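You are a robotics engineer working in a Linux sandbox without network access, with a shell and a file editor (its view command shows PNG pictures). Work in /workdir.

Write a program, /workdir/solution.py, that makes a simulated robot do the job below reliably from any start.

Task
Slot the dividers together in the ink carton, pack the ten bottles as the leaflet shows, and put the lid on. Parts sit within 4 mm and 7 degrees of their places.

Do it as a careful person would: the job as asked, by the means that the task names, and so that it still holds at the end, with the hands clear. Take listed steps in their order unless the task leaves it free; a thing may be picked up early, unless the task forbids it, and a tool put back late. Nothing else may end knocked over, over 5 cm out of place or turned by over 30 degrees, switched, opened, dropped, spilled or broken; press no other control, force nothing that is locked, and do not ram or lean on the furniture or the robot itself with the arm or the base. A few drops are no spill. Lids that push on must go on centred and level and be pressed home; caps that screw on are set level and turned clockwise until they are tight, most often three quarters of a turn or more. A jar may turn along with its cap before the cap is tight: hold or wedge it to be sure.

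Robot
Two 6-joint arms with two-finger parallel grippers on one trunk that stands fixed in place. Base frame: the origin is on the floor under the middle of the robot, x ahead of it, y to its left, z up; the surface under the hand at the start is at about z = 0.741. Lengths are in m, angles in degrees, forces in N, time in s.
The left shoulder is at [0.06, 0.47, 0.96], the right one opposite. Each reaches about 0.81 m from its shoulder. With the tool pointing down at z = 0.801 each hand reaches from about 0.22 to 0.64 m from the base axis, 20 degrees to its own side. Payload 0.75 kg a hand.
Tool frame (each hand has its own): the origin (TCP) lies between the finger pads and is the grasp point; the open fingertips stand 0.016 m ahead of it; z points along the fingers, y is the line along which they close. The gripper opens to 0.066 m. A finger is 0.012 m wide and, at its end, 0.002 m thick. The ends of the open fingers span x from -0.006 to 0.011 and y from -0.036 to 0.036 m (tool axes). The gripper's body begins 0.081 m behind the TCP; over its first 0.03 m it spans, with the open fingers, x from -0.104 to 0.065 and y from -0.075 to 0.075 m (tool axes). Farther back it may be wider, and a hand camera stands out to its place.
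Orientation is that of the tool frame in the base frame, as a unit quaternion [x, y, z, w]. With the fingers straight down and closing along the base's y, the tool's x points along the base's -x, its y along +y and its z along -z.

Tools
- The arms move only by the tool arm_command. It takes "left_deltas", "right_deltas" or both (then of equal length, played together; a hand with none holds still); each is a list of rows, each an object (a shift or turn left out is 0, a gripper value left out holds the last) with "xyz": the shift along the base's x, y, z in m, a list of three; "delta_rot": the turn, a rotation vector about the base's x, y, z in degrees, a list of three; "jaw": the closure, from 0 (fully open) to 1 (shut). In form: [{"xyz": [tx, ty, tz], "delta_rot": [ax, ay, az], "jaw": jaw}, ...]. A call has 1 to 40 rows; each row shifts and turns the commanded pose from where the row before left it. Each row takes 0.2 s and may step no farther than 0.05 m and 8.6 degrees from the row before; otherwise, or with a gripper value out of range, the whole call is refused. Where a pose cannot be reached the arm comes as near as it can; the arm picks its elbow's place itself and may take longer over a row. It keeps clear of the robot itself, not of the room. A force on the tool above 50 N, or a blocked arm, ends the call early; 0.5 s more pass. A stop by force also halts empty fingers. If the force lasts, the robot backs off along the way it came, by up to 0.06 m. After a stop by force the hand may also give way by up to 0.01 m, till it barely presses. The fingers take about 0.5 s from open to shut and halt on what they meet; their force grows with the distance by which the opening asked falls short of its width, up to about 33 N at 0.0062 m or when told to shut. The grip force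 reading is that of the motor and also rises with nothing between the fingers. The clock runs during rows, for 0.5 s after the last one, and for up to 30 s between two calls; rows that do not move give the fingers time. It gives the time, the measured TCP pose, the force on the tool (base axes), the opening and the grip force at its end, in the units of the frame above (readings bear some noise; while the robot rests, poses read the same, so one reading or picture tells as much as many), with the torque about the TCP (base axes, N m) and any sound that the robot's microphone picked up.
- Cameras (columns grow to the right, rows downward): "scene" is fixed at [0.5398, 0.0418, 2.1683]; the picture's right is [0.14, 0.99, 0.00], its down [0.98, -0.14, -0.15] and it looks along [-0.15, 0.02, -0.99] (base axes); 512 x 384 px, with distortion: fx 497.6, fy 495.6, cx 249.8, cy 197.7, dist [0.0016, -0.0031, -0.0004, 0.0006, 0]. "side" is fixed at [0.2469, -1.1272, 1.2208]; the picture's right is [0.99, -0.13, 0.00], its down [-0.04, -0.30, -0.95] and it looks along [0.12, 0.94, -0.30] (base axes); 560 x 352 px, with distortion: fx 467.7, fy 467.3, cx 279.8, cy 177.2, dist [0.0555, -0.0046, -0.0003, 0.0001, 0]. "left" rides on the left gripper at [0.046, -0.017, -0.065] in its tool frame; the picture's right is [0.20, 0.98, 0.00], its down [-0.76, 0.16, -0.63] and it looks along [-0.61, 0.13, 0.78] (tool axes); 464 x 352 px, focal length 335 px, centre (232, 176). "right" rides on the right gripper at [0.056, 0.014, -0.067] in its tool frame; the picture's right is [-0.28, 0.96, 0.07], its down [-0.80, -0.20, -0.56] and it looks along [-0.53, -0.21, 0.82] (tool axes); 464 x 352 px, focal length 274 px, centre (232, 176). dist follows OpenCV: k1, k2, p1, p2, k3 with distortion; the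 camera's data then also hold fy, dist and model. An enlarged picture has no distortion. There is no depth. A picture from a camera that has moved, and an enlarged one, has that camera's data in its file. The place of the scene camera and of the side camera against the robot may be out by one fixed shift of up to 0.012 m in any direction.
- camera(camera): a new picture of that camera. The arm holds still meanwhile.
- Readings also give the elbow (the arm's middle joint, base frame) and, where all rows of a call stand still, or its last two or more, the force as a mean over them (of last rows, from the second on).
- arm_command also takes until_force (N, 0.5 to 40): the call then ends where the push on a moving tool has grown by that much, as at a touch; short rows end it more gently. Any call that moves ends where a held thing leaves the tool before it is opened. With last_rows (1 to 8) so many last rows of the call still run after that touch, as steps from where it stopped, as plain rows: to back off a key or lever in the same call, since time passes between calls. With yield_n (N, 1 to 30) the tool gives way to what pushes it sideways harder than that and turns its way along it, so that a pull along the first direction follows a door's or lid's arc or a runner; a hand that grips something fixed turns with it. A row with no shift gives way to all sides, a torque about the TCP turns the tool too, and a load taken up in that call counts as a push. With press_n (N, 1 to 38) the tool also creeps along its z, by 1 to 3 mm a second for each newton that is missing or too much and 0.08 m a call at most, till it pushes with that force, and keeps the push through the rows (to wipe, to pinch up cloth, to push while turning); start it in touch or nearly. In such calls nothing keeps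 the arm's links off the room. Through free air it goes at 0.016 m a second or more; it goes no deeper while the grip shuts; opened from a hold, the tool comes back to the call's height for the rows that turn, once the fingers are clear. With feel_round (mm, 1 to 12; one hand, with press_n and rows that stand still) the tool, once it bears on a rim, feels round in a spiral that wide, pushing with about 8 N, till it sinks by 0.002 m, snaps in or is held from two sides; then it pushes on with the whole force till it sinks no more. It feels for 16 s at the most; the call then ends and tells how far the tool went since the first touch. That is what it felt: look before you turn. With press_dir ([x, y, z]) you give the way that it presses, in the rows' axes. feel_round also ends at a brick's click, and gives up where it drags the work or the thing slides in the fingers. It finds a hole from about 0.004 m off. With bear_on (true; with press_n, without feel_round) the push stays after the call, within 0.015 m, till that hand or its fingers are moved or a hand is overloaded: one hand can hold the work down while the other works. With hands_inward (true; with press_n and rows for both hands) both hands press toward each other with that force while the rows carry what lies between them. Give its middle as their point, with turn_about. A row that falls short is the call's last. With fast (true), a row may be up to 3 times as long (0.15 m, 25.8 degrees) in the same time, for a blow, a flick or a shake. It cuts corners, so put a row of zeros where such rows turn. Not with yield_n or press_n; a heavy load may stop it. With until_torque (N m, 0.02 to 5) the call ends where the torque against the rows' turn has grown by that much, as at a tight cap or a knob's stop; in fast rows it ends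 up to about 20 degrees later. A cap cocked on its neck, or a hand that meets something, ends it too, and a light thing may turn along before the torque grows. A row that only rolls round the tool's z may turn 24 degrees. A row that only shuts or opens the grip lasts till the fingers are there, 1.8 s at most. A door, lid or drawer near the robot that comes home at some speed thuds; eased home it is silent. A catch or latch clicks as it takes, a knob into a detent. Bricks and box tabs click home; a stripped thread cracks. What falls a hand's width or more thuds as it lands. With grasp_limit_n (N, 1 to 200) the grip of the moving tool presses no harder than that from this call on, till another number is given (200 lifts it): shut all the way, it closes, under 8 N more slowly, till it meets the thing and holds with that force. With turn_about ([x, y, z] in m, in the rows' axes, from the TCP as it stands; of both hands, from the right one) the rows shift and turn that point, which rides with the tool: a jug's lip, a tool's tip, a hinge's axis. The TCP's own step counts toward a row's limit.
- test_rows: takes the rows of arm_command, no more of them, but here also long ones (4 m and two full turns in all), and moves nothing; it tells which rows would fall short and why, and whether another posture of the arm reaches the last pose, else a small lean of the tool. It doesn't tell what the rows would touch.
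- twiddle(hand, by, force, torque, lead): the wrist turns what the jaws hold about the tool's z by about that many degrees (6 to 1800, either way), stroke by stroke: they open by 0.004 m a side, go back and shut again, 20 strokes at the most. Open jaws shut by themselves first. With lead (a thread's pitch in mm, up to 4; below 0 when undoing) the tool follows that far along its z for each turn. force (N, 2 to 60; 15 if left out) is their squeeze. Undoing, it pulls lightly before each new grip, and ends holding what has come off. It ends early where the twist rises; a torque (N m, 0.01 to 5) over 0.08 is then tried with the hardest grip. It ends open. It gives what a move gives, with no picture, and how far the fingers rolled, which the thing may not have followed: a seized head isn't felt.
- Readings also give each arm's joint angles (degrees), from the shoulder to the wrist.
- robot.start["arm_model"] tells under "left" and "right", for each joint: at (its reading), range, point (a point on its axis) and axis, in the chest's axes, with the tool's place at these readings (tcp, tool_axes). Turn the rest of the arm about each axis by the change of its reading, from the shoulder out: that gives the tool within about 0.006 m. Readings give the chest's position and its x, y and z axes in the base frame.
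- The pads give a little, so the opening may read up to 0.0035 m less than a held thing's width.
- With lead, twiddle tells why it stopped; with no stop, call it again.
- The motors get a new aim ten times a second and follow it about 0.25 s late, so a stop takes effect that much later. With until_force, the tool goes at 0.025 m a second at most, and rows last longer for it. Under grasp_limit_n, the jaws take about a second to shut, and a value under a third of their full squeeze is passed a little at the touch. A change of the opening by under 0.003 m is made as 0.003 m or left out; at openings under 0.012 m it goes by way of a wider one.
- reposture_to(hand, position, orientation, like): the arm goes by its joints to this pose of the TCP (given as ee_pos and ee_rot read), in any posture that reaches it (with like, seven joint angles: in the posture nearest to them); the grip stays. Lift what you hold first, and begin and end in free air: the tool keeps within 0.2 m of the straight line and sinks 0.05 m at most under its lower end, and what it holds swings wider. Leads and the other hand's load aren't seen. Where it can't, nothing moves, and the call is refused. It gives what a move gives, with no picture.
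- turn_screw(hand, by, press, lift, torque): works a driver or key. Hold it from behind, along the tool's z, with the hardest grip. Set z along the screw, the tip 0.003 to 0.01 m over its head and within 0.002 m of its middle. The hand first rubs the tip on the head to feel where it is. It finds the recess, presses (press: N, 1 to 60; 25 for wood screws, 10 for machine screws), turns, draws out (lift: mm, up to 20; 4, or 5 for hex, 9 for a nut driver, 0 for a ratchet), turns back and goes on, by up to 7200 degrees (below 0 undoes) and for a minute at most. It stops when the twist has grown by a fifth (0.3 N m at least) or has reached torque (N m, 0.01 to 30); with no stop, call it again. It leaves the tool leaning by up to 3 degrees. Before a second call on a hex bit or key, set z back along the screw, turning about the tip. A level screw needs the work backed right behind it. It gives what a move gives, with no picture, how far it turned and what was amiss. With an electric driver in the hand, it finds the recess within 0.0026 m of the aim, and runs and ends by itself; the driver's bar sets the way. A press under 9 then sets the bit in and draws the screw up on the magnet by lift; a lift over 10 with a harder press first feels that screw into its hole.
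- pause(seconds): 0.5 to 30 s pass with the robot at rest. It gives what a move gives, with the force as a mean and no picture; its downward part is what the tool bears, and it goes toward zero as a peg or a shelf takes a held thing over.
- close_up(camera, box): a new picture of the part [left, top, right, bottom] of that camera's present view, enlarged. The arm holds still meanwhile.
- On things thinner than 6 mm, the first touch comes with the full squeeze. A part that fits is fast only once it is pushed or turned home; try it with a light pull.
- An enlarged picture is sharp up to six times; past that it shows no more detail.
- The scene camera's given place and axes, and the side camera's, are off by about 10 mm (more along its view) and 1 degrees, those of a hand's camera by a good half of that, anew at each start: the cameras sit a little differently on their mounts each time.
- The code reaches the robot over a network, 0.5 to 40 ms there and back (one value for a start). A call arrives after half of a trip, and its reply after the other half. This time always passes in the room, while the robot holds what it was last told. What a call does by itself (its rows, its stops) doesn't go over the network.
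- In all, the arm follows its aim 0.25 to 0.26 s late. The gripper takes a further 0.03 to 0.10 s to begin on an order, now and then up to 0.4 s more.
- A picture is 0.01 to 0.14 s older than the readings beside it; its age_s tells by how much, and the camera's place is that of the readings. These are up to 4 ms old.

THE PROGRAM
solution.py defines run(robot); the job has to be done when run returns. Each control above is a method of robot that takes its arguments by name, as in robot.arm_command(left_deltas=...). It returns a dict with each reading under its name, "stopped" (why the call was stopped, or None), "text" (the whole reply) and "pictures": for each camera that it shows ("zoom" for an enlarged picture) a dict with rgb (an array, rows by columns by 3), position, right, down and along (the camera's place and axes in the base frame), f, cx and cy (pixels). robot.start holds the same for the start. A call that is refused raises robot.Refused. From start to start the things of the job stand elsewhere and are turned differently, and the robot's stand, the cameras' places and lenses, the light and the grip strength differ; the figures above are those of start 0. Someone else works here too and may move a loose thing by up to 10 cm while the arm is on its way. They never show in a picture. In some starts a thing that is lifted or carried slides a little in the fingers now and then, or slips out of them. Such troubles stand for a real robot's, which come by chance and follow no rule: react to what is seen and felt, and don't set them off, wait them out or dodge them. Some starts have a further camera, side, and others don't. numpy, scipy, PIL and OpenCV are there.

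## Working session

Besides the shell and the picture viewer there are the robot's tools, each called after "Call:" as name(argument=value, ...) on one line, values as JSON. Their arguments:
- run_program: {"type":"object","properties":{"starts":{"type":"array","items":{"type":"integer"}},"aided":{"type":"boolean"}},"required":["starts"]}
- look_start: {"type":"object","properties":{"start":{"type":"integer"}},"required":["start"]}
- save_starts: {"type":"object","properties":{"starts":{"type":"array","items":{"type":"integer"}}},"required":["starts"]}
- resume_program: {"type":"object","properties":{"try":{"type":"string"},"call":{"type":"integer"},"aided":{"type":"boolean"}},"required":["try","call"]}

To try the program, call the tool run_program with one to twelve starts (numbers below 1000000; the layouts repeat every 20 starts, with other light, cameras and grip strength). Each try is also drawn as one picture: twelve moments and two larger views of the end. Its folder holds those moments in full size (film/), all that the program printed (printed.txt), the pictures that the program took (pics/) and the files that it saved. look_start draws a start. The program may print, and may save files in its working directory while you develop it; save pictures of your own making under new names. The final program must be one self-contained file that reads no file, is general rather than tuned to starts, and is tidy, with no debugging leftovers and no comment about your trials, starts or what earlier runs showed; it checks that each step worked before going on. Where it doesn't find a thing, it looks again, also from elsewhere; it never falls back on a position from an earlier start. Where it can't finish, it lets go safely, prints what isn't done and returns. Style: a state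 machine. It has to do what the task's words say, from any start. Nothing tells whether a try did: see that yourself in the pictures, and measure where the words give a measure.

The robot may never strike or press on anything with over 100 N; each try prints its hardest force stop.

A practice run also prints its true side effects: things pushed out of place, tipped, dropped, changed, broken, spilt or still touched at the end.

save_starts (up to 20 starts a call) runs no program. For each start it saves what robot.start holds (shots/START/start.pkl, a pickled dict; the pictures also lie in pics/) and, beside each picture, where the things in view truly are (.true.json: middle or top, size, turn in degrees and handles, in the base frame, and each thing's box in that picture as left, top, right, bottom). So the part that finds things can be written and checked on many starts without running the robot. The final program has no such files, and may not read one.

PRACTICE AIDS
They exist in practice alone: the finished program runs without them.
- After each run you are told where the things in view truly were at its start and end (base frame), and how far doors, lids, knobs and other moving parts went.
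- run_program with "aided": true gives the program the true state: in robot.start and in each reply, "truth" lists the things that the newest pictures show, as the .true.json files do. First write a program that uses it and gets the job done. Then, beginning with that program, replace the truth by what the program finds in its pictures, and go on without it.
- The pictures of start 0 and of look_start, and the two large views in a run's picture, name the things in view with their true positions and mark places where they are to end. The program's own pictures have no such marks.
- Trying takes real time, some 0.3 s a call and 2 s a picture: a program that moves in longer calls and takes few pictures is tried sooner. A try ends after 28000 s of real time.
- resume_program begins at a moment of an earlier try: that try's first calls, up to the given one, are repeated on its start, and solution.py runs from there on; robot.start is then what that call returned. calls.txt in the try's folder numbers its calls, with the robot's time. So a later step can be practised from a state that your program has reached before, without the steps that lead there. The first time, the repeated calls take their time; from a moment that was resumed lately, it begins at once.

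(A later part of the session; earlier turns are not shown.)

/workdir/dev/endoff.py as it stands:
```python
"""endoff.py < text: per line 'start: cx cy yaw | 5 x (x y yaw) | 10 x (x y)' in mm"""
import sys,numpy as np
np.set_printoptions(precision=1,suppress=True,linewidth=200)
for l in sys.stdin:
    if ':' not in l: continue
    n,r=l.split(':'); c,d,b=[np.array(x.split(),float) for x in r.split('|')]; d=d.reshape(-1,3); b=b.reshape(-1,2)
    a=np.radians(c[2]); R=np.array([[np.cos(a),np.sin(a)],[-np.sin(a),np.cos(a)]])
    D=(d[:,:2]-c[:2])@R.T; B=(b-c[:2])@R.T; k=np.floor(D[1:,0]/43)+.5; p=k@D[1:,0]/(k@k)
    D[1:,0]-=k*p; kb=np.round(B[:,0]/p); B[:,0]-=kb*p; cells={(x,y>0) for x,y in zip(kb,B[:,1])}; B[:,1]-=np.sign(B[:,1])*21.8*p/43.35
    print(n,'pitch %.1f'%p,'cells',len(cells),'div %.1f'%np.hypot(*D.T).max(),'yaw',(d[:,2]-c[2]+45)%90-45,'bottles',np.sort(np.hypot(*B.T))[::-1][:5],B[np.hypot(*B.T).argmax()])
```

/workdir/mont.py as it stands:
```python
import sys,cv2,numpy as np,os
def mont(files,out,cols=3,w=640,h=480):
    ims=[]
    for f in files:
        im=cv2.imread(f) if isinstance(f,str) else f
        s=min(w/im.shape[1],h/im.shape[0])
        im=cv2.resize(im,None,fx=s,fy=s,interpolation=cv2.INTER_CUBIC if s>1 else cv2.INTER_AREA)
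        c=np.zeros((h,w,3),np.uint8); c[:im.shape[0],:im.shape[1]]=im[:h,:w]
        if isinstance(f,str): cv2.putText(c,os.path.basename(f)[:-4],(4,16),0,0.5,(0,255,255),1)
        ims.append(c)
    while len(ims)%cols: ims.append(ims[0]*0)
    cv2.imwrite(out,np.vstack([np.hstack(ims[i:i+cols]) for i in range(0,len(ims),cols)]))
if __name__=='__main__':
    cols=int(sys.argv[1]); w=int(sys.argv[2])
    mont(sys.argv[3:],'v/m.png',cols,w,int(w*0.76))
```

View /workdir/v/m.png

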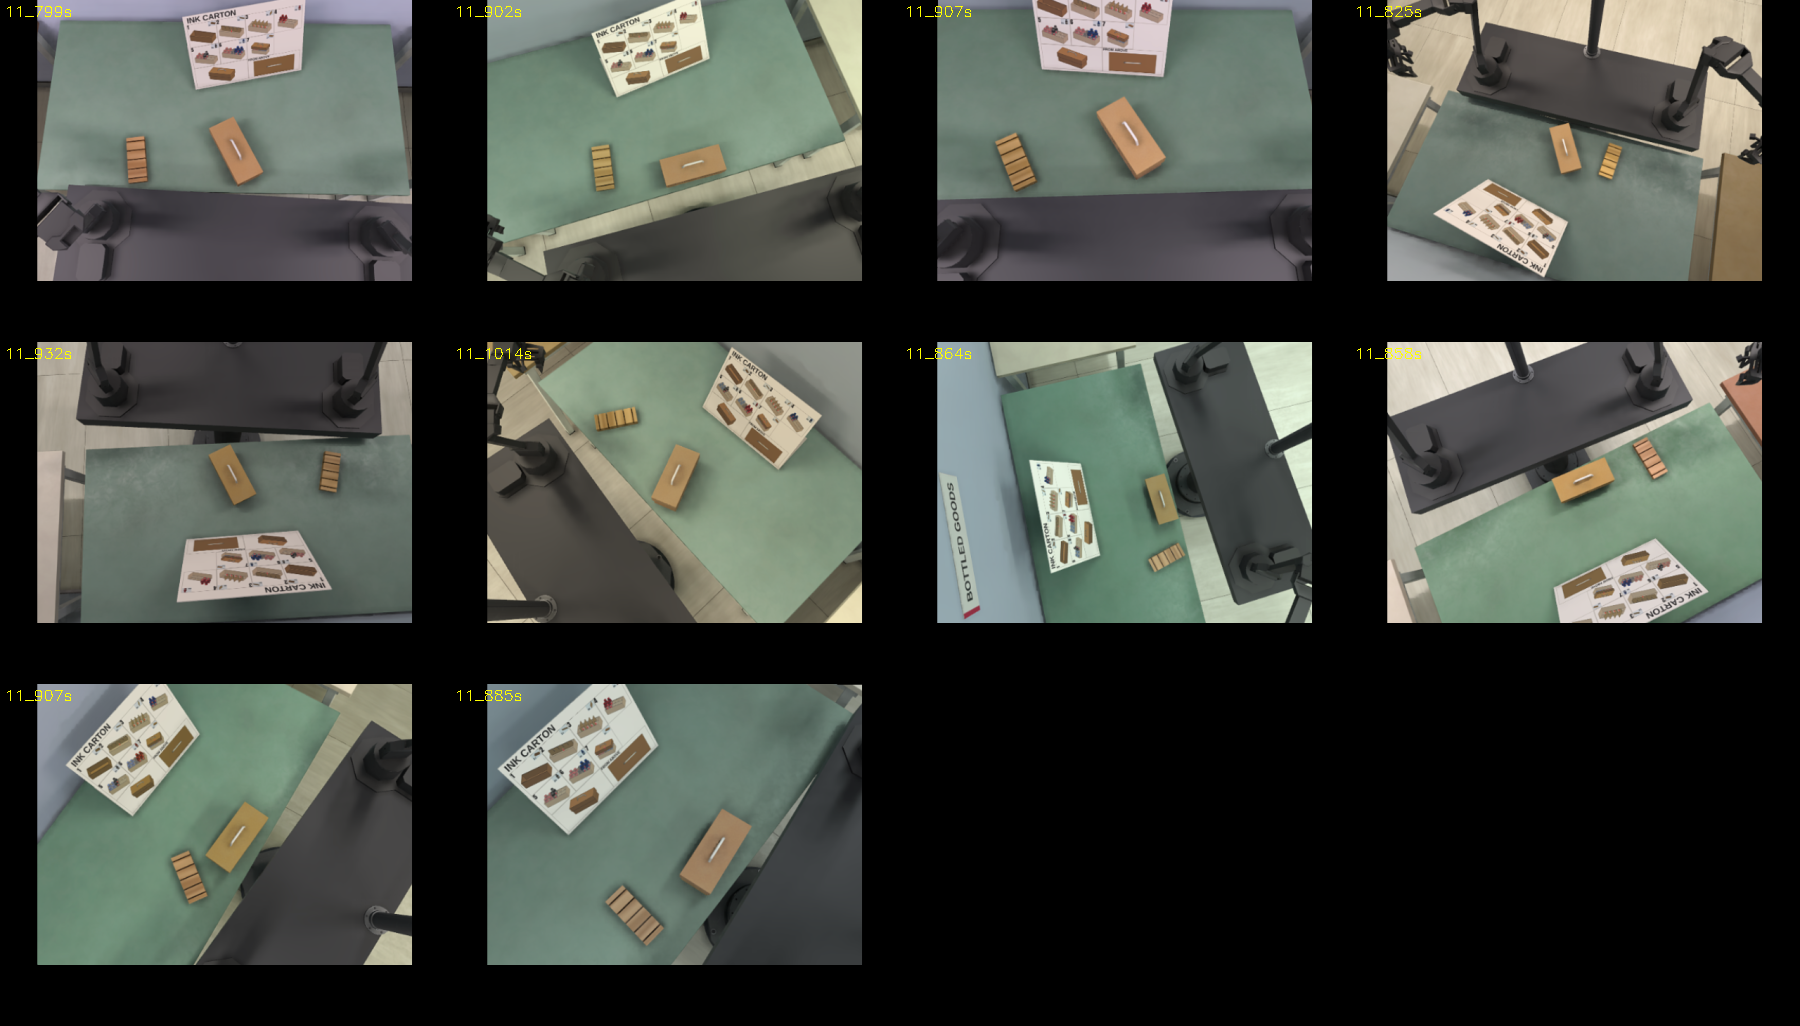

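Call:
run_program(starts=[890,891,892,893,894,895,896,897,898,899])

```text
start 890: the program ran to its end; ended at 952 s after 634 calls; force stops 0; side effects: none; picture: runs/052_start890/film.png
truly, at the start (base frame, m): ink carton middle [0.504, 0.229, 0.762], turned 127.0 degrees; long divider middle [0.406, 0.444, 0.767], turned 95.0 degrees; short divider middle [0.268, 0.431, 0.767], turned 95.0 degrees; short divider middle [0.302, 0.434, 0.767], turned 95.0 degrees; short divider middle [0.337, 0.437, 0.767], turned 95.0 degrees; short divider middle [0.371, 0.441, 0.767], turned 95.0 degrees; ink bottle middle [0.339, 0.046, 0.773], turned -148.0 degrees; ink bottle middle [0.362, -0.138, 0.773], turned 91.0 degrees; ink bottle middle [0.406, -0.264, 0.773], turned -127.0 degrees; ink bottle middle [0.576, -0.01, 0.773], turned 153.0 degrees; ink bottle middle [0.415, 0.039, 0.773], turned -154.0 degrees; ink bottle middle [0.522, -0.321, 0.773], turned -117.0 degrees; ink bottle middle [0.439, -0.206, 0.773], turned -111.0 degrees; ink bottle middle [0.484, -0.103, 0.773], turned 149.0 degrees; ink bottle middle [0.495, 0.069, 0.773], turned -75.0 degrees; ink bottle middle [0.345, -0.01, 0.773], turned -62.0 degrees
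truly, at the end (base frame, m): ink carton middle [0.309, 0.047, 0.762], turned 91.0 degrees; long divider middle [0.309, 0.046, 0.763], turned 91.0 degrees; short divider middle [0.31, 0.025, 0.763], turned 180.0 degrees; short divider middle [0.309, 0.068, 0.763], turned -179.0 degrees; short divider middle [0.311, -0.017, 0.763], turned -179.0 degrees; short divider middle [0.308, 0.11, 0.763], turned -178.0 degrees; ink bottle middle [0.329, 0.132, 0.777], turned -137.0 degrees; ink bottle middle [0.331, 0.09, 0.777], turned 44.0 degrees; ink bottle middle [0.288, 0.045, 0.777], turned -106.0 degrees; ink bottle middle [0.29, -0.038, 0.777], turned -85.0 degrees; ink bottle middle [0.331, 0.005, 0.777], turned -152.0 degrees; ink bottle middle [0.286, 0.131, 0.777], turned -125.0 degrees; ink bottle middle [0.286, 0.087, 0.777], turned -109.0 degrees; ink bottle middle [0.331, 0.046, 0.777], turned 160.0 degrees; ink bottle middle [0.333, -0.037, 0.777], turned -73.0 degrees; ink bottle middle [0.289, 0.005, 0.777], turned -70.0 degrees
The carton is packed and its lid is on.

start 891: the program ran to its end; ended at 922 s after 640 calls; force stops 0; side effects: none; picture: runs/052_start891/film.png
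truly, at the start (base frame, m): ink carton middle [0.485, 0.207, 0.768], turned 53.0 degrees; long divider middle [0.349, 0.41, 0.772], turned 91.0 degrees; short divider middle [0.215, 0.408, 0.772], turned 91.0 degrees; short divider middle [0.249, 0.409, 0.772], turned 91.0 degrees; short divider middle [0.282, 0.409, 0.772], turned 91.0 degrees; short divider middle [0.316, 0.41, 0.772], turned 91.0 degrees; ink bottle middle [0.565, -0.346, 0.778], turned 44.0 degrees; ink bottle middle [0.347, 0.176, 0.778], turned 80.0 degrees; ink bottle middle [0.526, -0.206, 0.778], turned 177.0 degrees; ink bottle middle [0.29, -0.018, 0.778], turned 8.0 degrees; ink bottle middle [0.305, -0.307, 0.778], turned 54.0 degrees; ink bottle middle [0.359, -0.185, 0.778], turned 135.0 degrees; ink bottle middle [0.302, -0.098, 0.778], turned 38.0 degrees; ink bottle middle [0.299, 0.039, 0.778], turned -4.0 degrees; ink bottle middle [0.44, -0.127, 0.778], turned -129.0 degrees; ink bottle middle [0.294, 0.164, 0.778], turned -175.0 degrees
truly, at the end (base frame, m): ink carton middle [0.346, 0.023, 0.768], turned 31.0 degrees; long divider middle [0.346, 0.023, 0.769], turned 31.0 degrees; short divider middle [0.328, 0.013, 0.769], turned -58.0 degrees; short divider middle [0.364, 0.034, 0.769], turned 121.0 degrees; short divider middle [0.293, -0.008, 0.769], turned 122.0 degrees; short divider middle [0.399, 0.055, 0.769], turned 121.0 degrees; ink bottle middle [0.393, 0.027, 0.782], turned 104.0 degrees; ink bottle middle [0.427, 0.049, 0.782], turned 121.0 degrees; ink bottle middle [0.336, 0.041, 0.782], turned -142.0 degrees; ink bottle middle [0.265, 0.0, 0.782], turned 0.0 degrees; ink bottle middle [0.287, -0.037, 0.782], turned 45.0 degrees; ink bottle middle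 [0.371, 0.064, 0.782], turned 116.0 degrees; ink bottle middle [0.407, 0.084, 0.782], turned 88.0 degrees; ink bottle middle [0.358, 0.006, 0.782], turned 6.0 degrees; ink bottle middle [0.298, 0.018, 0.782], turned -107.0 degrees; ink bottle middle [0.322, -0.015, 0.782], turned -175.0 degrees
The carton is packed and its lid is on.

start 892: the program ran to its end; ended at 1078 s after 705 calls; force stops 0; side effects: none; picture: runs/052_start892/film.png
truly, at the start (base frame, m): ink carton middle [0.49, 0.08, 0.765], turned -32.0 degrees; long divider middle [0.371, 0.301, 0.77], turned 65.0 degrees; short divider middle [0.247, 0.359, 0.77], turned 65.0 degrees; short divider middle [0.278, 0.344, 0.77], turned 65.0 degrees; short divider middle [0.309, 0.33, 0.77], turned 65.0 degrees; short divider middle [0.34, 0.315, 0.77], turned 65.0 degrees; ink bottle middle [0.3, -0.288, 0.775], turned 80.0 degrees; ink bottle middle [0.46, -0.174, 0.775], turned -135.0 degrees; ink bottle middle [0.283, -0.042, 0.775], turned -95.0 degrees; ink bottle middle [0.323, 0.007, 0.775], turned 53.0 degrees; ink bottle middle [0.384, -0.476, 0.775], turned 77.0 degrees; ink bottle middle [0.255, -0.207, 0.775], turned 105.0 degrees; ink bottle middle [0.376, -0.114, 0.775], turned 31.0 degrees; ink bottle middle [0.363, -0.343, 0.775], turned 85.0 degrees; ink bottle middle [0.567, -0.214, 0.775], turned 101.0 degrees; ink bottle middle [0.372, -0.18, 0.775], turned 90.0 degrees
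truly, at the end (base frame, m): ink carton middle [0.341, 0.018, 0.765], turned 30.0 degrees; long divider middle [0.34, 0.018, 0.766], turned 30.0 degrees; short divider middle [0.322, 0.007, 0.766], turned -60.0 degrees; short divider middle [0.359, 0.028, 0.766], turned 120.0 degrees; short divider middle [0.286, -0.014, 0.766], turned 120.0 degrees; short divider middle [0.395, 0.048, 0.766], turned 121.0 degrees; ink bottle middle [0.366, 0.055, 0.779], turned -170.0 degrees; ink bottle middle [0.424, 0.042, 0.779], turned -75.0 degrees; ink bottle middle [0.331, 0.036, 0.779], turned -131.0 degrees; ink bottle middle [0.316, -0.023, 0.779], turned 63.0 degrees; ink bottle middle [0.279, -0.042, 0.779], turned 146.0 degrees; ink bottle middle [0.388, 0.021, 0.779], turned 155.0 degrees; ink bottle middle [0.403, 0.078, 0.779], turned 81.0 degrees; ink bottle middle [0.352, 0.0, 0.779], turned 145.0 degrees; ink bottle middle [0.295, 0.015, 0.779], turned 151.0 degrees; ink bottle middle [0.259, -0.004, 0.779], turned 116.0 degrees
Setback: the left arm stopped: stopped in row 4 (left hand): the held thing left the tool; the commanded pose is now the measured one.
Setback: the right arm stopped: stopped in row 4 (right hand): the held thing left the tool; the commanded pose is now the measured one.
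The carton is packed and its lid is on.

start 893: the program ran to its end; ended at 897 s after 636 calls; force stops 0; side effects: none; picture: runs/052_start893/film.png
truly, at the start (base frame, m): ink carton middle [0.392, 0.036, 0.78], turned -97.0 degrees; long divider middle [0.337, 0.302, 0.785], turned 78.0 degrees; short divider middle [0.197, 0.332, 0.785], turned 78.0 degrees; short divider middle [0.232, 0.325, 0.785], turned 78.0 degrees; short divider middle [0.267, 0.317, 0.785], turned 78.0 degrees; short divider middle [0.302, 0.31, 0.785], turned 78.0 degrees; ink bottle middle [0.351, -0.208, 0.791], turned 98.0 degrees; ink bottle middle [0.366, -0.4, 0.791], turned -11.0 degrees; ink bottle middle [0.54, -0.043, 0.791], turned -41.0 degrees; ink bottle middle [0.436, -0.159, 0.791], turned 4.0 degrees; ink bottle middle [0.463, -0.324, 0.791], turned 136.0 degrees; ink bottle middle [0.287, -0.267, 0.791], turned -45.0 degrees; ink bottle middle [0.407, -0.246, 0.791], turned -79.0 degrees; ink bottle middle [0.264, -0.008, 0.791], turned 32.0 degrees; ink bottle middle [0.455, -0.556, 0.791], turned 171.0 degrees; ink bottle middle [0.532, -0.204, 0.791], turned -142.0 degrees
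truly, at the end (base frame, m): ink carton middle [0.34, 0.022, 0.78], turned -150.0 degrees; long divider middle [0.341, 0.022, 0.781], turned -150.0 degrees; short divider middle [0.359, 0.033, 0.781], turned 123.0 degrees; short divider middle [0.321, 0.011, 0.781], turned 121.0 degrees; short divider middle [0.284, -0.011, 0.781], turned 120.0 degrees; short divider middle [0.397, 0.055, 0.781], turned 122.0 degrees; ink bottle middle [0.405, 0.085, 0.795], turned -22.0 degrees; ink bottle middle [0.391, 0.026, 0.795], turned 64.0 degrees; ink bottle middle [0.351, 0.004, 0.795], turned -1.0 degrees; ink bottle middle [0.314, -0.02, 0.795], turned 44.0 degrees; ink bottle middle [0.292, 0.019, 0.795], turned -175.0 degrees; ink bottle middle [0.367, 0.064, 0.795], turned -66.0 degrees; ink bottle middle [0.427, 0.048, 0.795], turned -90.0 degrees; ink bottle middle [0.329, 0.042, 0.795], turned 32.0 degrees; ink bottle middle [0.274, -0.043, 0.795], turned -109.0 degrees; ink bottle middle [0.254, -0.002, 0.795], turned -102.0 degrees
The carton is packed and its lid is on.

start 894: the program ran to its end; ended at 881 s after 630 calls; force stops 0; side effects: none; picture: runs/052_start894/film.png
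truly, at the start (base frame, m): ink carton middle [0.446, 0.028, 0.768], turned -85.0 degrees; long divider middle [0.403, 0.359, 0.773], turned 123.0 degrees; short divider middle [0.288, 0.285, 0.773], turned 123.0 degrees; short divider middle [0.317, 0.303, 0.773], turned 123.0 degrees; short divider middle [0.346, 0.322, 0.773], turned 123.0 degrees; short divider middle [0.374, 0.34, 0.773], turned 123.0 degrees; ink bottle middle [0.447, -0.169, 0.779], turned -138.0 degrees; ink bottle middle [0.297, -0.385, 0.779], turned 131.0 degrees; ink bottle middle [0.464, -0.328, 0.779], turned 54.0 degrees; ink bottle middle [0.393, -0.149, 0.779], turned -86.0 degrees; ink bottle middle [0.29, -0.03, 0.779], turned 24.0 degrees; ink bottle middle [0.587, -0.121, 0.779], turned -98.0 degrees; ink bottle middle [0.304, 0.166, 0.779], turned 136.0 degrees; ink bottle middle [0.341, -0.258, 0.779], turned -59.0 degrees; ink bottle middle [0.51, -0.241, 0.779], turned 175.0 degrees; ink bottle middle [0.554, 0.052, 0.779], turned 70.0 degrees
truly, at the end (base frame, m): ink carton middle [0.353, 0.018, 0.768], turned -150.0 degrees; long divider middle [0.353, 0.019, 0.769], turned -150.0 degrees; short divider middle [0.371, 0.029, 0.769], turned 120.0 degrees; short divider middle [0.299, -0.013, 0.769], turned 120.0 degrees; short divider middle [0.335, 0.008, 0.769], turned 123.0 degrees; short divider middle [0.407, 0.05, 0.769], turned 121.0 degrees; ink bottle middle [0.4, 0.024, 0.782], turned -89.0 degrees; ink bottle middle [0.379, 0.057, 0.782], turned -79.0 degrees; ink bottle middle [0.343, 0.036, 0.782], turned 103.0 degrees; ink bottle middle [0.307, 0.015, 0.782], turned -54.0 degrees; ink bottle middle [0.271, -0.005, 0.782], turned 50.0 degrees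; ink bottle middle [0.415, 0.08, 0.782], turned -95.0 degrees; ink bottle middle [0.435, 0.042, 0.782], turned 155.0 degrees; ink bottle middle [0.364, 0.0, 0.782], turned -8.0 degrees; ink bottle middle [0.328, -0.021, 0.782], turned -134.0 degrees; ink bottle middle [0.292, -0.042, 0.782], turned 100.0 degrees
Setback: the right arm stopped: stopped in row 4 (right hand): the held thing left the tool; the commanded pose is now the measured one.
The carton is packed and its lid is on.

start 895: the program ran to its end; ended at 965 s after 642 calls; force stops 0; side effects: none; picture: runs/052_start895/film.png
truly, at the start (base frame, m): ink carton middle [0.479, 0.028, 0.761], turned 163.0 degrees; long divider middle [0.507, 0.223, 0.765], turned 115.0 degrees; short divider middle [0.385, 0.165, 0.765], turned 116.0 degrees; short divider middle [0.416, 0.18, 0.765], turned 115.0 degrees; short divider middle [0.446, 0.194, 0.765], turned 115.0 degrees; short divider middle [0.476, 0.209, 0.765], turned -66.0 degrees; ink bottle middle [0.326, -0.151, 0.771], turned -138.0 degrees; ink bottle middle [0.399, -0.319, 0.771], turned -68.0 degrees; ink bottle middle [0.418, -0.127, 0.771], turned -161.0 degrees; ink bottle middle [0.539, -0.288, 0.771], turned -15.0 degrees; ink bottle middle [0.339, -0.021, 0.771], turned 26.0 degrees; ink bottle middle [0.612, -0.421, 0.771], turned -106.0 degrees; ink bottle middle [0.389, -0.411, 0.771], turned 39.0 degrees; ink bottle middle [0.489, -0.383, 0.771], turned -170.0 degrees; ink bottle middle [0.491, -0.112, 0.771], turned 6.0 degrees; ink bottle middle [0.595, -0.127, 0.771], turned -100.0 degrees
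truly, at the end (base frame, m): ink carton middle [0.445, 0.079, 0.761], turned -150.0 degrees; long divider middle [0.445, 0.079, 0.761], turned -149.0 degrees; short divider middle [0.463, 0.09, 0.761], turned 121.0 degrees; short divider middle [0.428, 0.069, 0.761], turned 120.0 degrees; short divider middle [0.498, 0.11, 0.761], turned 120.0 degrees; short divider middle [0.392, 0.048, 0.761], turned -59.0 degrees; ink bottle middle [0.526, 0.102, 0.775], turned -78.0 degrees; ink bottle middle [0.49, 0.084, 0.775], turned 13.0 degrees; ink bottle middle [0.457, 0.063, 0.775], turned -51.0 degrees; ink bottle middle [0.364, 0.055, 0.775], turned 36.0 degrees; ink bottle middle [0.401, 0.076, 0.775], turned 27.0 degrees; ink bottle middle [0.507, 0.139, 0.775], turned 5.0 degrees; ink bottle middle [0.47, 0.119, 0.775], turned 122.0 degrees; ink bottle middle [0.434, 0.099, 0.775], turned -28.0 degrees; ink bottle middle [0.42, 0.04, 0.775], turned 38.0 degrees; ink bottle middle [0.384, 0.02, 0.775], turned -59.0 degrees
The carton is packed and its lid is on.

start 896: the program ran to its end; ended at 909 s after 632 calls; force stops 0; side effects: none; picture: runs/052_start896/film.png
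truly, at the start (base frame, m): ink carton middle [0.42, 0.185, 0.76], turned -62.0 degrees; long divider middle [0.419, 0.459, 0.765], turned 69.0 degrees; short divider middle [0.293, 0.509, 0.765], turned 69.0 degrees; short divider middle [0.324, 0.496, 0.765], turned 69.0 degrees; short divider middle [0.356, 0.484, 0.765], turned 69.0 degrees; short divider middle [0.387, 0.472, 0.765], turned 69.0 degrees; ink bottle middle [0.34, -0.346, 0.77], turned -152.0 degrees; ink bottle middle [0.389, -0.062, 0.77], turned -93.0 degrees; ink bottle middle [0.284, -0.112, 0.77], turned -12.0 degrees; ink bottle middle [0.392, -0.174, 0.77], turned -5.0 degrees; ink bottle middle [0.512, -0.016, 0.77], turned -55.0 degrees; ink bottle middle [0.612, -0.122, 0.77], turned -159.0 degrees; ink bottle middle [0.314, 0.052, 0.77], turned 23.0 degrees; ink bottle middle [0.337, -0.073, 0.77], turned -121.0 degrees; ink bottle middle [0.526, -0.175, 0.77], turned -35.0 degrees; ink bottle middle [0.489, -0.358, 0.77], turned 139.0 degrees
truly, at the end (base frame, m): ink carton middle [0.314, 0.055, 0.76], turned -89.0 degrees; long divider middle [0.314, 0.056, 0.761], turned -90.0 degrees; short divider middle [0.314, 0.035, 0.761], turned 1.0 degrees; short divider middle [0.314, 0.076, 0.761], turned 3.0 degrees; short divider middle [0.314, -0.007, 0.761], turned -3.0 degrees; short divider middle [0.314, 0.118, 0.761], turned -2.0 degrees; ink bottle middle [0.293, 0.099, 0.774], turned 149.0 degrees; ink bottle middle [0.294, 0.138, 0.774], turned -73.0 degrees; ink bottle middle [0.335, 0.057, 0.774], turned -39.0 degrees; ink bottle middle [0.295, 0.013, 0.774], turned 5.0 degrees; ink bottle middle [0.295, -0.027, 0.774], turned -65.0 degrees; ink bottle middle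 [0.335, 0.097, 0.774], turned -138.0 degrees; ink bottle middle [0.333, 0.139, 0.774], turned 14.0 degrees; ink bottle middle [0.292, 0.056, 0.774], turned -140.0 degrees; ink bottle middle [0.334, 0.015, 0.774], turned -5.0 degrees; ink bottle middle [0.336, -0.027, 0.774], turned -180.0 degrees
The carton is packed and its lid is on.

start 897: the program ran to its end; ended at 874 s after 617 calls; force stops 0; side effects: none; picture: runs/052_start897/film.png
truly, at the start (base frame, m): ink carton middle [0.517, 0.184, 0.771], turned 14.0 degrees; long divider middle [0.422, 0.425, 0.776], turned 67.0 degrees; short divider middle [0.298, 0.477, 0.776], turned 67.0 degrees; short divider middle [0.329, 0.464, 0.776], turned 67.0 degrees; short divider middle [0.36, 0.451, 0.776], turned -113.0 degrees; short divider middle [0.391, 0.438, 0.776], turned 67.0 degrees; ink bottle middle [0.429, -0.368, 0.782], turned 173.0 degrees; ink bottle middle [0.494, -0.112, 0.782], turned 128.0 degrees; ink bottle middle [0.473, -0.183, 0.782], turned 27.0 degrees; ink bottle middle [0.423, 0.002, 0.782], turned 84.0 degrees; ink bottle middle [0.34, -0.026, 0.782], turned -63.0 degrees; ink bottle middle [0.277, -0.356, 0.782], turned 75.0 degrees; ink bottle middle [0.583, -0.254, 0.782], turned 147.0 degrees; ink bottle middle [0.302, -0.197, 0.782], turned -129.0 degrees; ink bottle middle [0.293, -0.094, 0.782], turned -167.0 degrees; ink bottle middle [0.383, -0.408, 0.782], turned -28.0 degrees
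truly, at the end (base frame, m): ink carton middle [0.314, 0.04, 0.771], turned -89.0 degrees; long divider middle [0.314, 0.041, 0.772], turned -89.0 degrees; short divider middle [0.313, 0.062, 0.772], turned -1.0 degrees; short divider middle [0.314, 0.02, 0.772], turned 1.0 degrees; short divider middle [0.314, -0.021, 0.772], turned -180.0 degrees; short divider middle [0.313, 0.102, 0.772], turned 1.0 degrees; ink bottle middle [0.294, 0.082, 0.785], turned -156.0 degrees; ink bottle middle [0.333, 0.123, 0.785], turned -151.0 degrees; ink bottle middle [0.334, 0.042, 0.785], turned 48.0 degrees; ink bottle middle [0.336, -0.043, 0.785], turned 81.0 degrees; ink bottle middle [0.293, -0.001, 0.785], turned -83.0 degrees; ink bottle middle [0.336, 0.081, 0.785], turned 180.0 degrees; ink bottle middle [0.293, 0.122, 0.785], turned 177.0 degrees; ink bottle middle [0.293, 0.04, 0.785], turned -140.0 degrees; ink bottle middle [0.335, 0.0, 0.785], turned -177.0 degrees; ink bottle middle [0.296, -0.041, 0.785], turned 14.0 degrees
The carton is packed and its lid is on.

start 898: the program ran to its end; ended at 918 s after 607 calls; force stops 0; side effects: none; picture: runs/052_start898/film.png
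truly, at the start (base frame, m): ink carton middle [0.462, 0.215, 0.778], turned -73.0 degrees; long divider middle [0.441, 0.465, 0.783], turned 121.0 degrees; short divider middle [0.322, 0.391, 0.783], turned 122.0 degrees; short divider middle [0.352, 0.409, 0.783], turned 122.0 degrees; short divider middle [0.382, 0.428, 0.783], turned 122.0 degrees; short divider middle [0.411, 0.447, 0.783], turned 122.0 degrees; ink bottle middle [0.331, -0.086, 0.789], turned -48.0 degrees; ink bottle middle [0.302, 0.232, 0.789], turned -126.0 degrees; ink bottle middle [0.583, -0.044, 0.789], turned -49.0 degrees; ink bottle middle [0.312, 0.106, 0.789], turned 111.0 degrees; ink bottle middle [0.428, -0.338, 0.789], turned 9.0 degrees; ink bottle middle [0.463, -0.123, 0.789], turned 88.0 degrees; ink bottle middle [0.546, 0.063, 0.789], turned -49.0 degrees; ink bottle middle [0.541, 0.235, 0.789], turned -15.0 degrees; ink bottle middle [0.369, -0.204, 0.789], turned 130.0 degrees; ink bottle middle [0.325, 0.025, 0.789], turned -98.0 degrees
truly, at the end (base frame, m): ink carton middle [0.299, 0.058, 0.778], turned 90.0 degrees; long divider middle [0.3, 0.057, 0.779], turned 90.0 degrees; short divider middle [0.299, 0.079, 0.779], turned -180.0 degrees; short divider middle [0.3, 0.036, 0.779], turned 180.0 degrees; short divider middle [0.3, -0.007, 0.779], turned 179.0 degrees; short divider middle [0.299, 0.122, 0.779], turned -180.0 degrees; ink bottle middle [0.279, 0.143, 0.793], turned -28.0 degrees; ink bottle middle [0.32, 0.146, 0.793], turned -135.0 degrees; ink bottle middle [0.278, 0.057, 0.793], turned -38.0 degrees; ink bottle middle [0.322, 0.014, 0.793], turned 122.0 degrees; ink bottle middle [0.277, -0.028, 0.793], turned 40.0 degrees; ink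 bottle middle [0.278, 0.101, 0.793], turned 98.0 degrees; ink bottle middle [0.322, 0.1, 0.793], turned 22.0 degrees; ink bottle middle [0.322, 0.057, 0.793], turned -35.0 degrees; ink bottle middle [0.321, -0.028, 0.793], turned 140.0 degrees; ink bottle middle [0.278, 0.015, 0.793], turned -118.0 degrees
The carton is packed and its lid is on.

start 899: the program ran to its end; ended at 903 s after 637 calls; force stops 0; side effects: none; picture: runs/052_start899/film.png
truly, at the start (base frame, m): ink carton middle [0.547, 0.117, 0.766], turned 8.0 degrees; long divider middle [0.511, 0.364, 0.771], turned 77.0 degrees; short divider middle [0.377, 0.394, 0.771], turned 77.0 degrees; short divider middle [0.411, 0.387, 0.771], turned 77.0 degrees; short divider middle [0.444, 0.379, 0.771], turned 77.0 degrees; short divider middle [0.478, 0.372, 0.771], turned 76.0 degrees; ink bottle middle [0.555, -0.079, 0.776], turned 124.0 degrees; ink bottle middle [0.641, -0.075, 0.776], turned 69.0 degrees; ink bottle middle [0.388, 0.004, 0.776], turned -42.0 degrees; ink bottle middle [0.361, -0.382, 0.776], turned 7.0 degrees; ink bottle middle [0.571, -0.24, 0.776], turned -18.0 degrees; ink bottle middle [0.405, -0.233, 0.776], turned -13.0 degrees; ink bottle middle [0.631, -0.365, 0.776], turned -171.0 degrees; ink bottle middle [0.419, -0.106, 0.776], turned 54.0 degrees; ink bottle middle [0.517, -0.143, 0.776], turned -163.0 degrees; ink bottle middle [0.504, -0.23, 0.776], turned -112.0 degrees
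truly, at the end (base frame, m): ink carton middle [0.365, 0.06, 0.766], turned -90.0 degrees; long divider middle [0.365, 0.06, 0.767], turned -90.0 degrees; short divider middle [0.365, 0.039, 0.767], turned -178.0 degrees; short divider middle [0.365, 0.081, 0.767], turned 180.0 degrees; short divider middle [0.366, -0.003, 0.767], turned -180.0 degrees; short divider middle [0.365, 0.123, 0.767], turned -180.0 degrees; ink bottle middle [0.344, 0.144, 0.78], turned 165.0 degrees; ink bottle middle [0.387, 0.102, 0.78], turned 119.0 degrees; ink bottle middle [0.387, 0.059, 0.78], turned -32.0 degrees; ink bottle middle [0.345, -0.024, 0.78], turned 47.0 degrees; ink bottle middle [0.387, 0.019, 0.78], turned 12.0 degrees; ink bottle middle [0.388, 0.145, 0.78], turned 117.0 degrees; ink bottle middle [0.345, 0.103, 0.78], turned -119.0 degrees; ink bottle middle [0.344, 0.059, 0.78], turned 55.0 degrees; ink bottle middle [0.345, 0.018, 0.78], turned -162.0 degrees; ink bottle middle [0.387, -0.024, 0.78], turned -81.0 degrees
The carton is packed and its lid is on.
```

```bash
cd /workdir && cat > v/end052.txt <<'E'
890: 309 47 91 | 309 46 91 310 25 180 309 68 -179 311 -17 -179 308 110 -178 | 329 132 331 90 288 45 290 -38 331 5 286 131 286 87 331 46 333 -37 289 5
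891: 346 23 31 | 346 23 31 328 13 -58 364 34 121 293 -8 122 399 55 121 | 393 27 427 49 336 41 265 0 287 -37 371 64 407 84 358 6 298 18 322 -15
892: 341 18 30 | 340 18 30 322 7 -60 359 28 120 286 -14 120 395 48 121 | 366 55 424 42 331 36 316 -23 279 -42 388 21 403 78 352 0 295 15 259 -4
893: 340 22 -150 | 341 22 -150 359 33 123 321 11 121 284 -11 120 397 55 122 | 405 85 391 26 351 4 314 -20 292 19 367 64 427 48 329 42 274 -43 254 -2
894: 353 18 -150 | 353 19 -150 371 29 120 299 -13 120 335 8 123 407 50 121 | 400 24 379 57 343 36 307 15 271 -5 415 80 435 42 364 0 328 -21 292 -42
895: 445 79 -150 | 445 79 -149 463 90 121 428 69 120 498 110 120 392 48 -59 | 526 102 490 84 457 63 364 55 401 76 507 139 470 119 434 99 420 40 384 20
896: 314 55 -89 | 314 56 -90 314 35 1 314 76 3 314 -7 -3 314 118 -2 | 293 99 294 138 335 57 295 13 295 -27 335 97 333 139 292 56 334 15 336 -27
897: 314 40 -89 | 314 41 -89 313 62 -1 314 20 1 314 -21 -180 313 102 1 | 294 82 333 123 334 42 336 -43 293 -1 336 81 293 122 293 40 335 0 296 -41
898: 299 58 90 | 300 57 90 299 79 -180 300 36 180 300 -7 179 299 122 -180 | 279 143 320 146 278 57 322 14 277 -28 278 101 322 100 322 57 321 -28 278 15
899: 365 60 -90 | 365 60 -90 365 39 -178 365 81 180 366 -3 -180 365 123 -180 | 344 144 387 102 387 59 345 -24 387 19 388 145 345 103 344 59 345 18 387 -24
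E
python3 dev/endoff.py < v/end052.txt; python3 mont.py 4 450 runs/052_start89*/film/11_*.png; ls runs/052_start890/pics | tail -12
```

```text
890 pitch 42.4 cells 10 div 1.0 yaw [ 0. -1.  0.  0.  1.] bottles [2.2 1.7 1.5 1.4 1.3] [-2.  1.]
891 pitch 41.2 cells 10 div 0.8 yaw [0. 1. 0. 1. 0.] bottles [2.6 2.1 1.7 1.5 1.4] [-2.6 -0.3]
892 pitch 41.9 cells 10 div 1.5 yaw [0. 0. 0. 0. 1.] bottles [2.3 2.  1.9 0.8 0.6] [-1.7 -1.5]
893 pitch 43.6 cells 10 div 1.0 yaw [0. 3. 1. 0. 2.] bottles [2.7 2.5 1.4 1.4 1.2] [2.4 1.3]
894 pitch 41.7 cells 10 div 1.0 yaw [0. 0. 0. 3. 1.] bottles [3.3 2.2 0.8 0.8 0.7] [-2.  -2.7]
895 pitch 40.9 cells 10 div 0.8 yaw [1. 1. 0. 0. 1.] bottles [2.5 2.5 2.3 1.9 1.8] [-2.4 -0.7]
896 pitch 41.6 cells 10 div 1.3 yaw [-1.  0.  2. -4. -3.] bottles [2.9 2.4 2.  1.7 1.6] [-2.8  0.7]
897 pitch 41.1 cells 10 div 1.6 yaw [ 0. -2.  0. -1.  0.] bottles [2.1 2.  1.9 1.8 1.2] [0.5 2. ]
898 pitch 43.0 cells 10 div 1.4 yaw [ 0.  0.  0. -1.  0.] bottles [2.1 1.9 1.7 1.7 1.7] [2.  0.6]
899 pitch 42.0 cells 10 div 1.0 yaw [0. 2. 0. 0. 0.] bottles [2.1 1.5 1.3 1.3 1.1] [-1.   1.9]
646_zoom.json
646_zoom.png
655_zoom.json
655_zoom.png
657_zoom.json
657_zoom.png
660_zoom.json
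660_zoom.png
661_zoom.json
661_zoom.png
681_zoom.json
681_zoom.png
```

View /workdir/v/m.png

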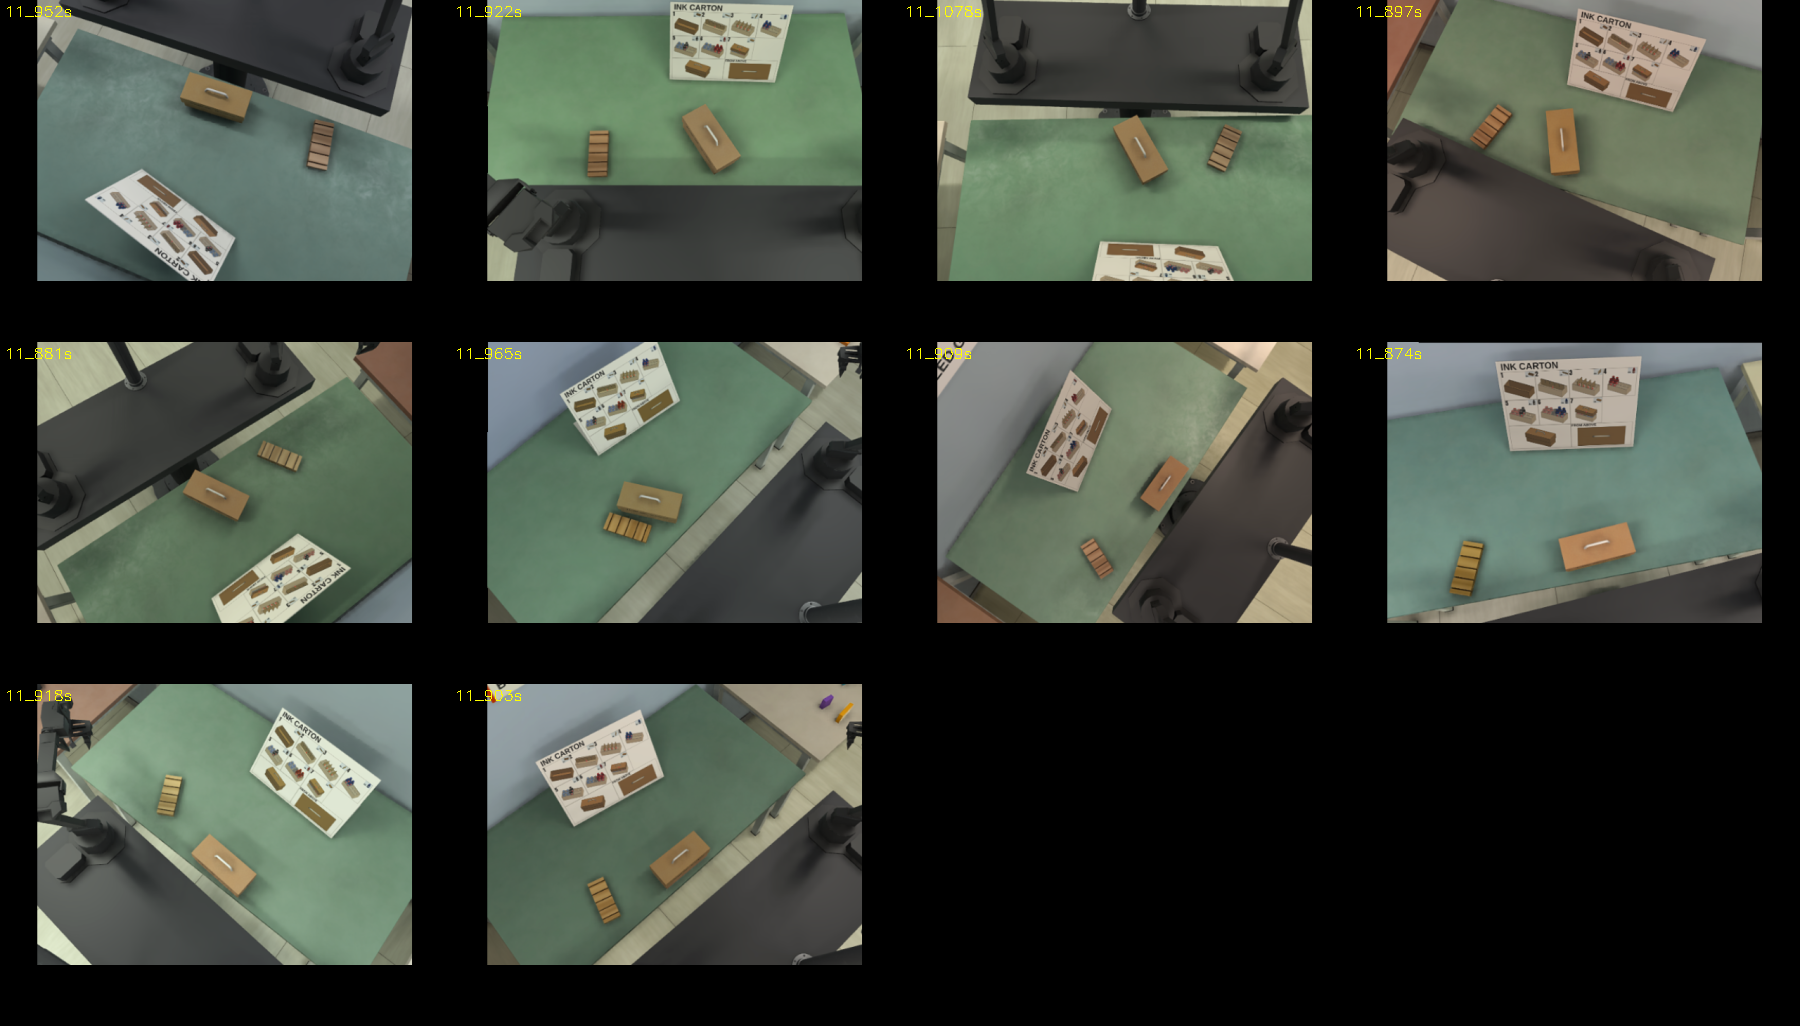

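View /workdir/runs/052_start892/film.png

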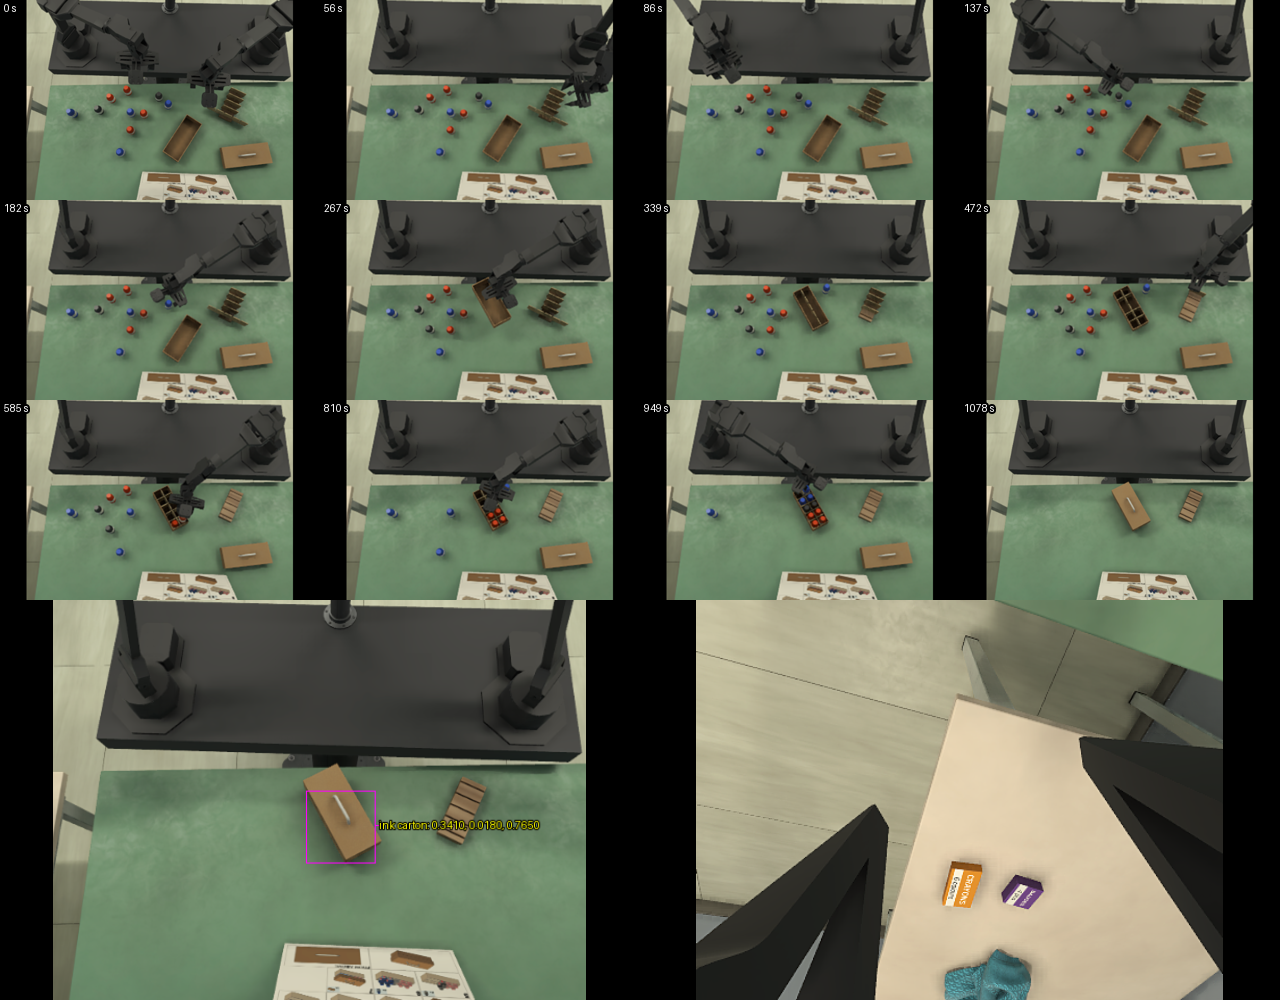

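```bash
cd /workdir && for s in 892 894; do echo == $s; grep -n -i "left the tool\|stopped" runs/052_start$s/calls.txt | head; done; head -3 runs/052_start892/calls.txt; ls runs/052_start892/pics/*.png | wc -l; python3 mont.py 6 300 $(ls runs/052_start890/pics/*.png | tail -18); grep -n "def .*lid\|def check\|def seated" solution.py
```

```text
== 892
== 894
1 6.0 s arm_command
2 12.5 s arm_command
3 12.6 s close_up
148
360:def lid_shape():
849:    def solids(self, *apart_from):
853:    def distance(self, points, solids, far=0.1):
955:    def slide_along(self, picture, divider):
1247:    def clearance(self, poses, gap, solids):
1260:    def elbow_room(self, poses, solids):
1560:    def awkwardness(self, arm, tools, gap, solids, lift=CARRYING_HEIGHT):
1636:    def crowding(self, shape, places, solids):
```

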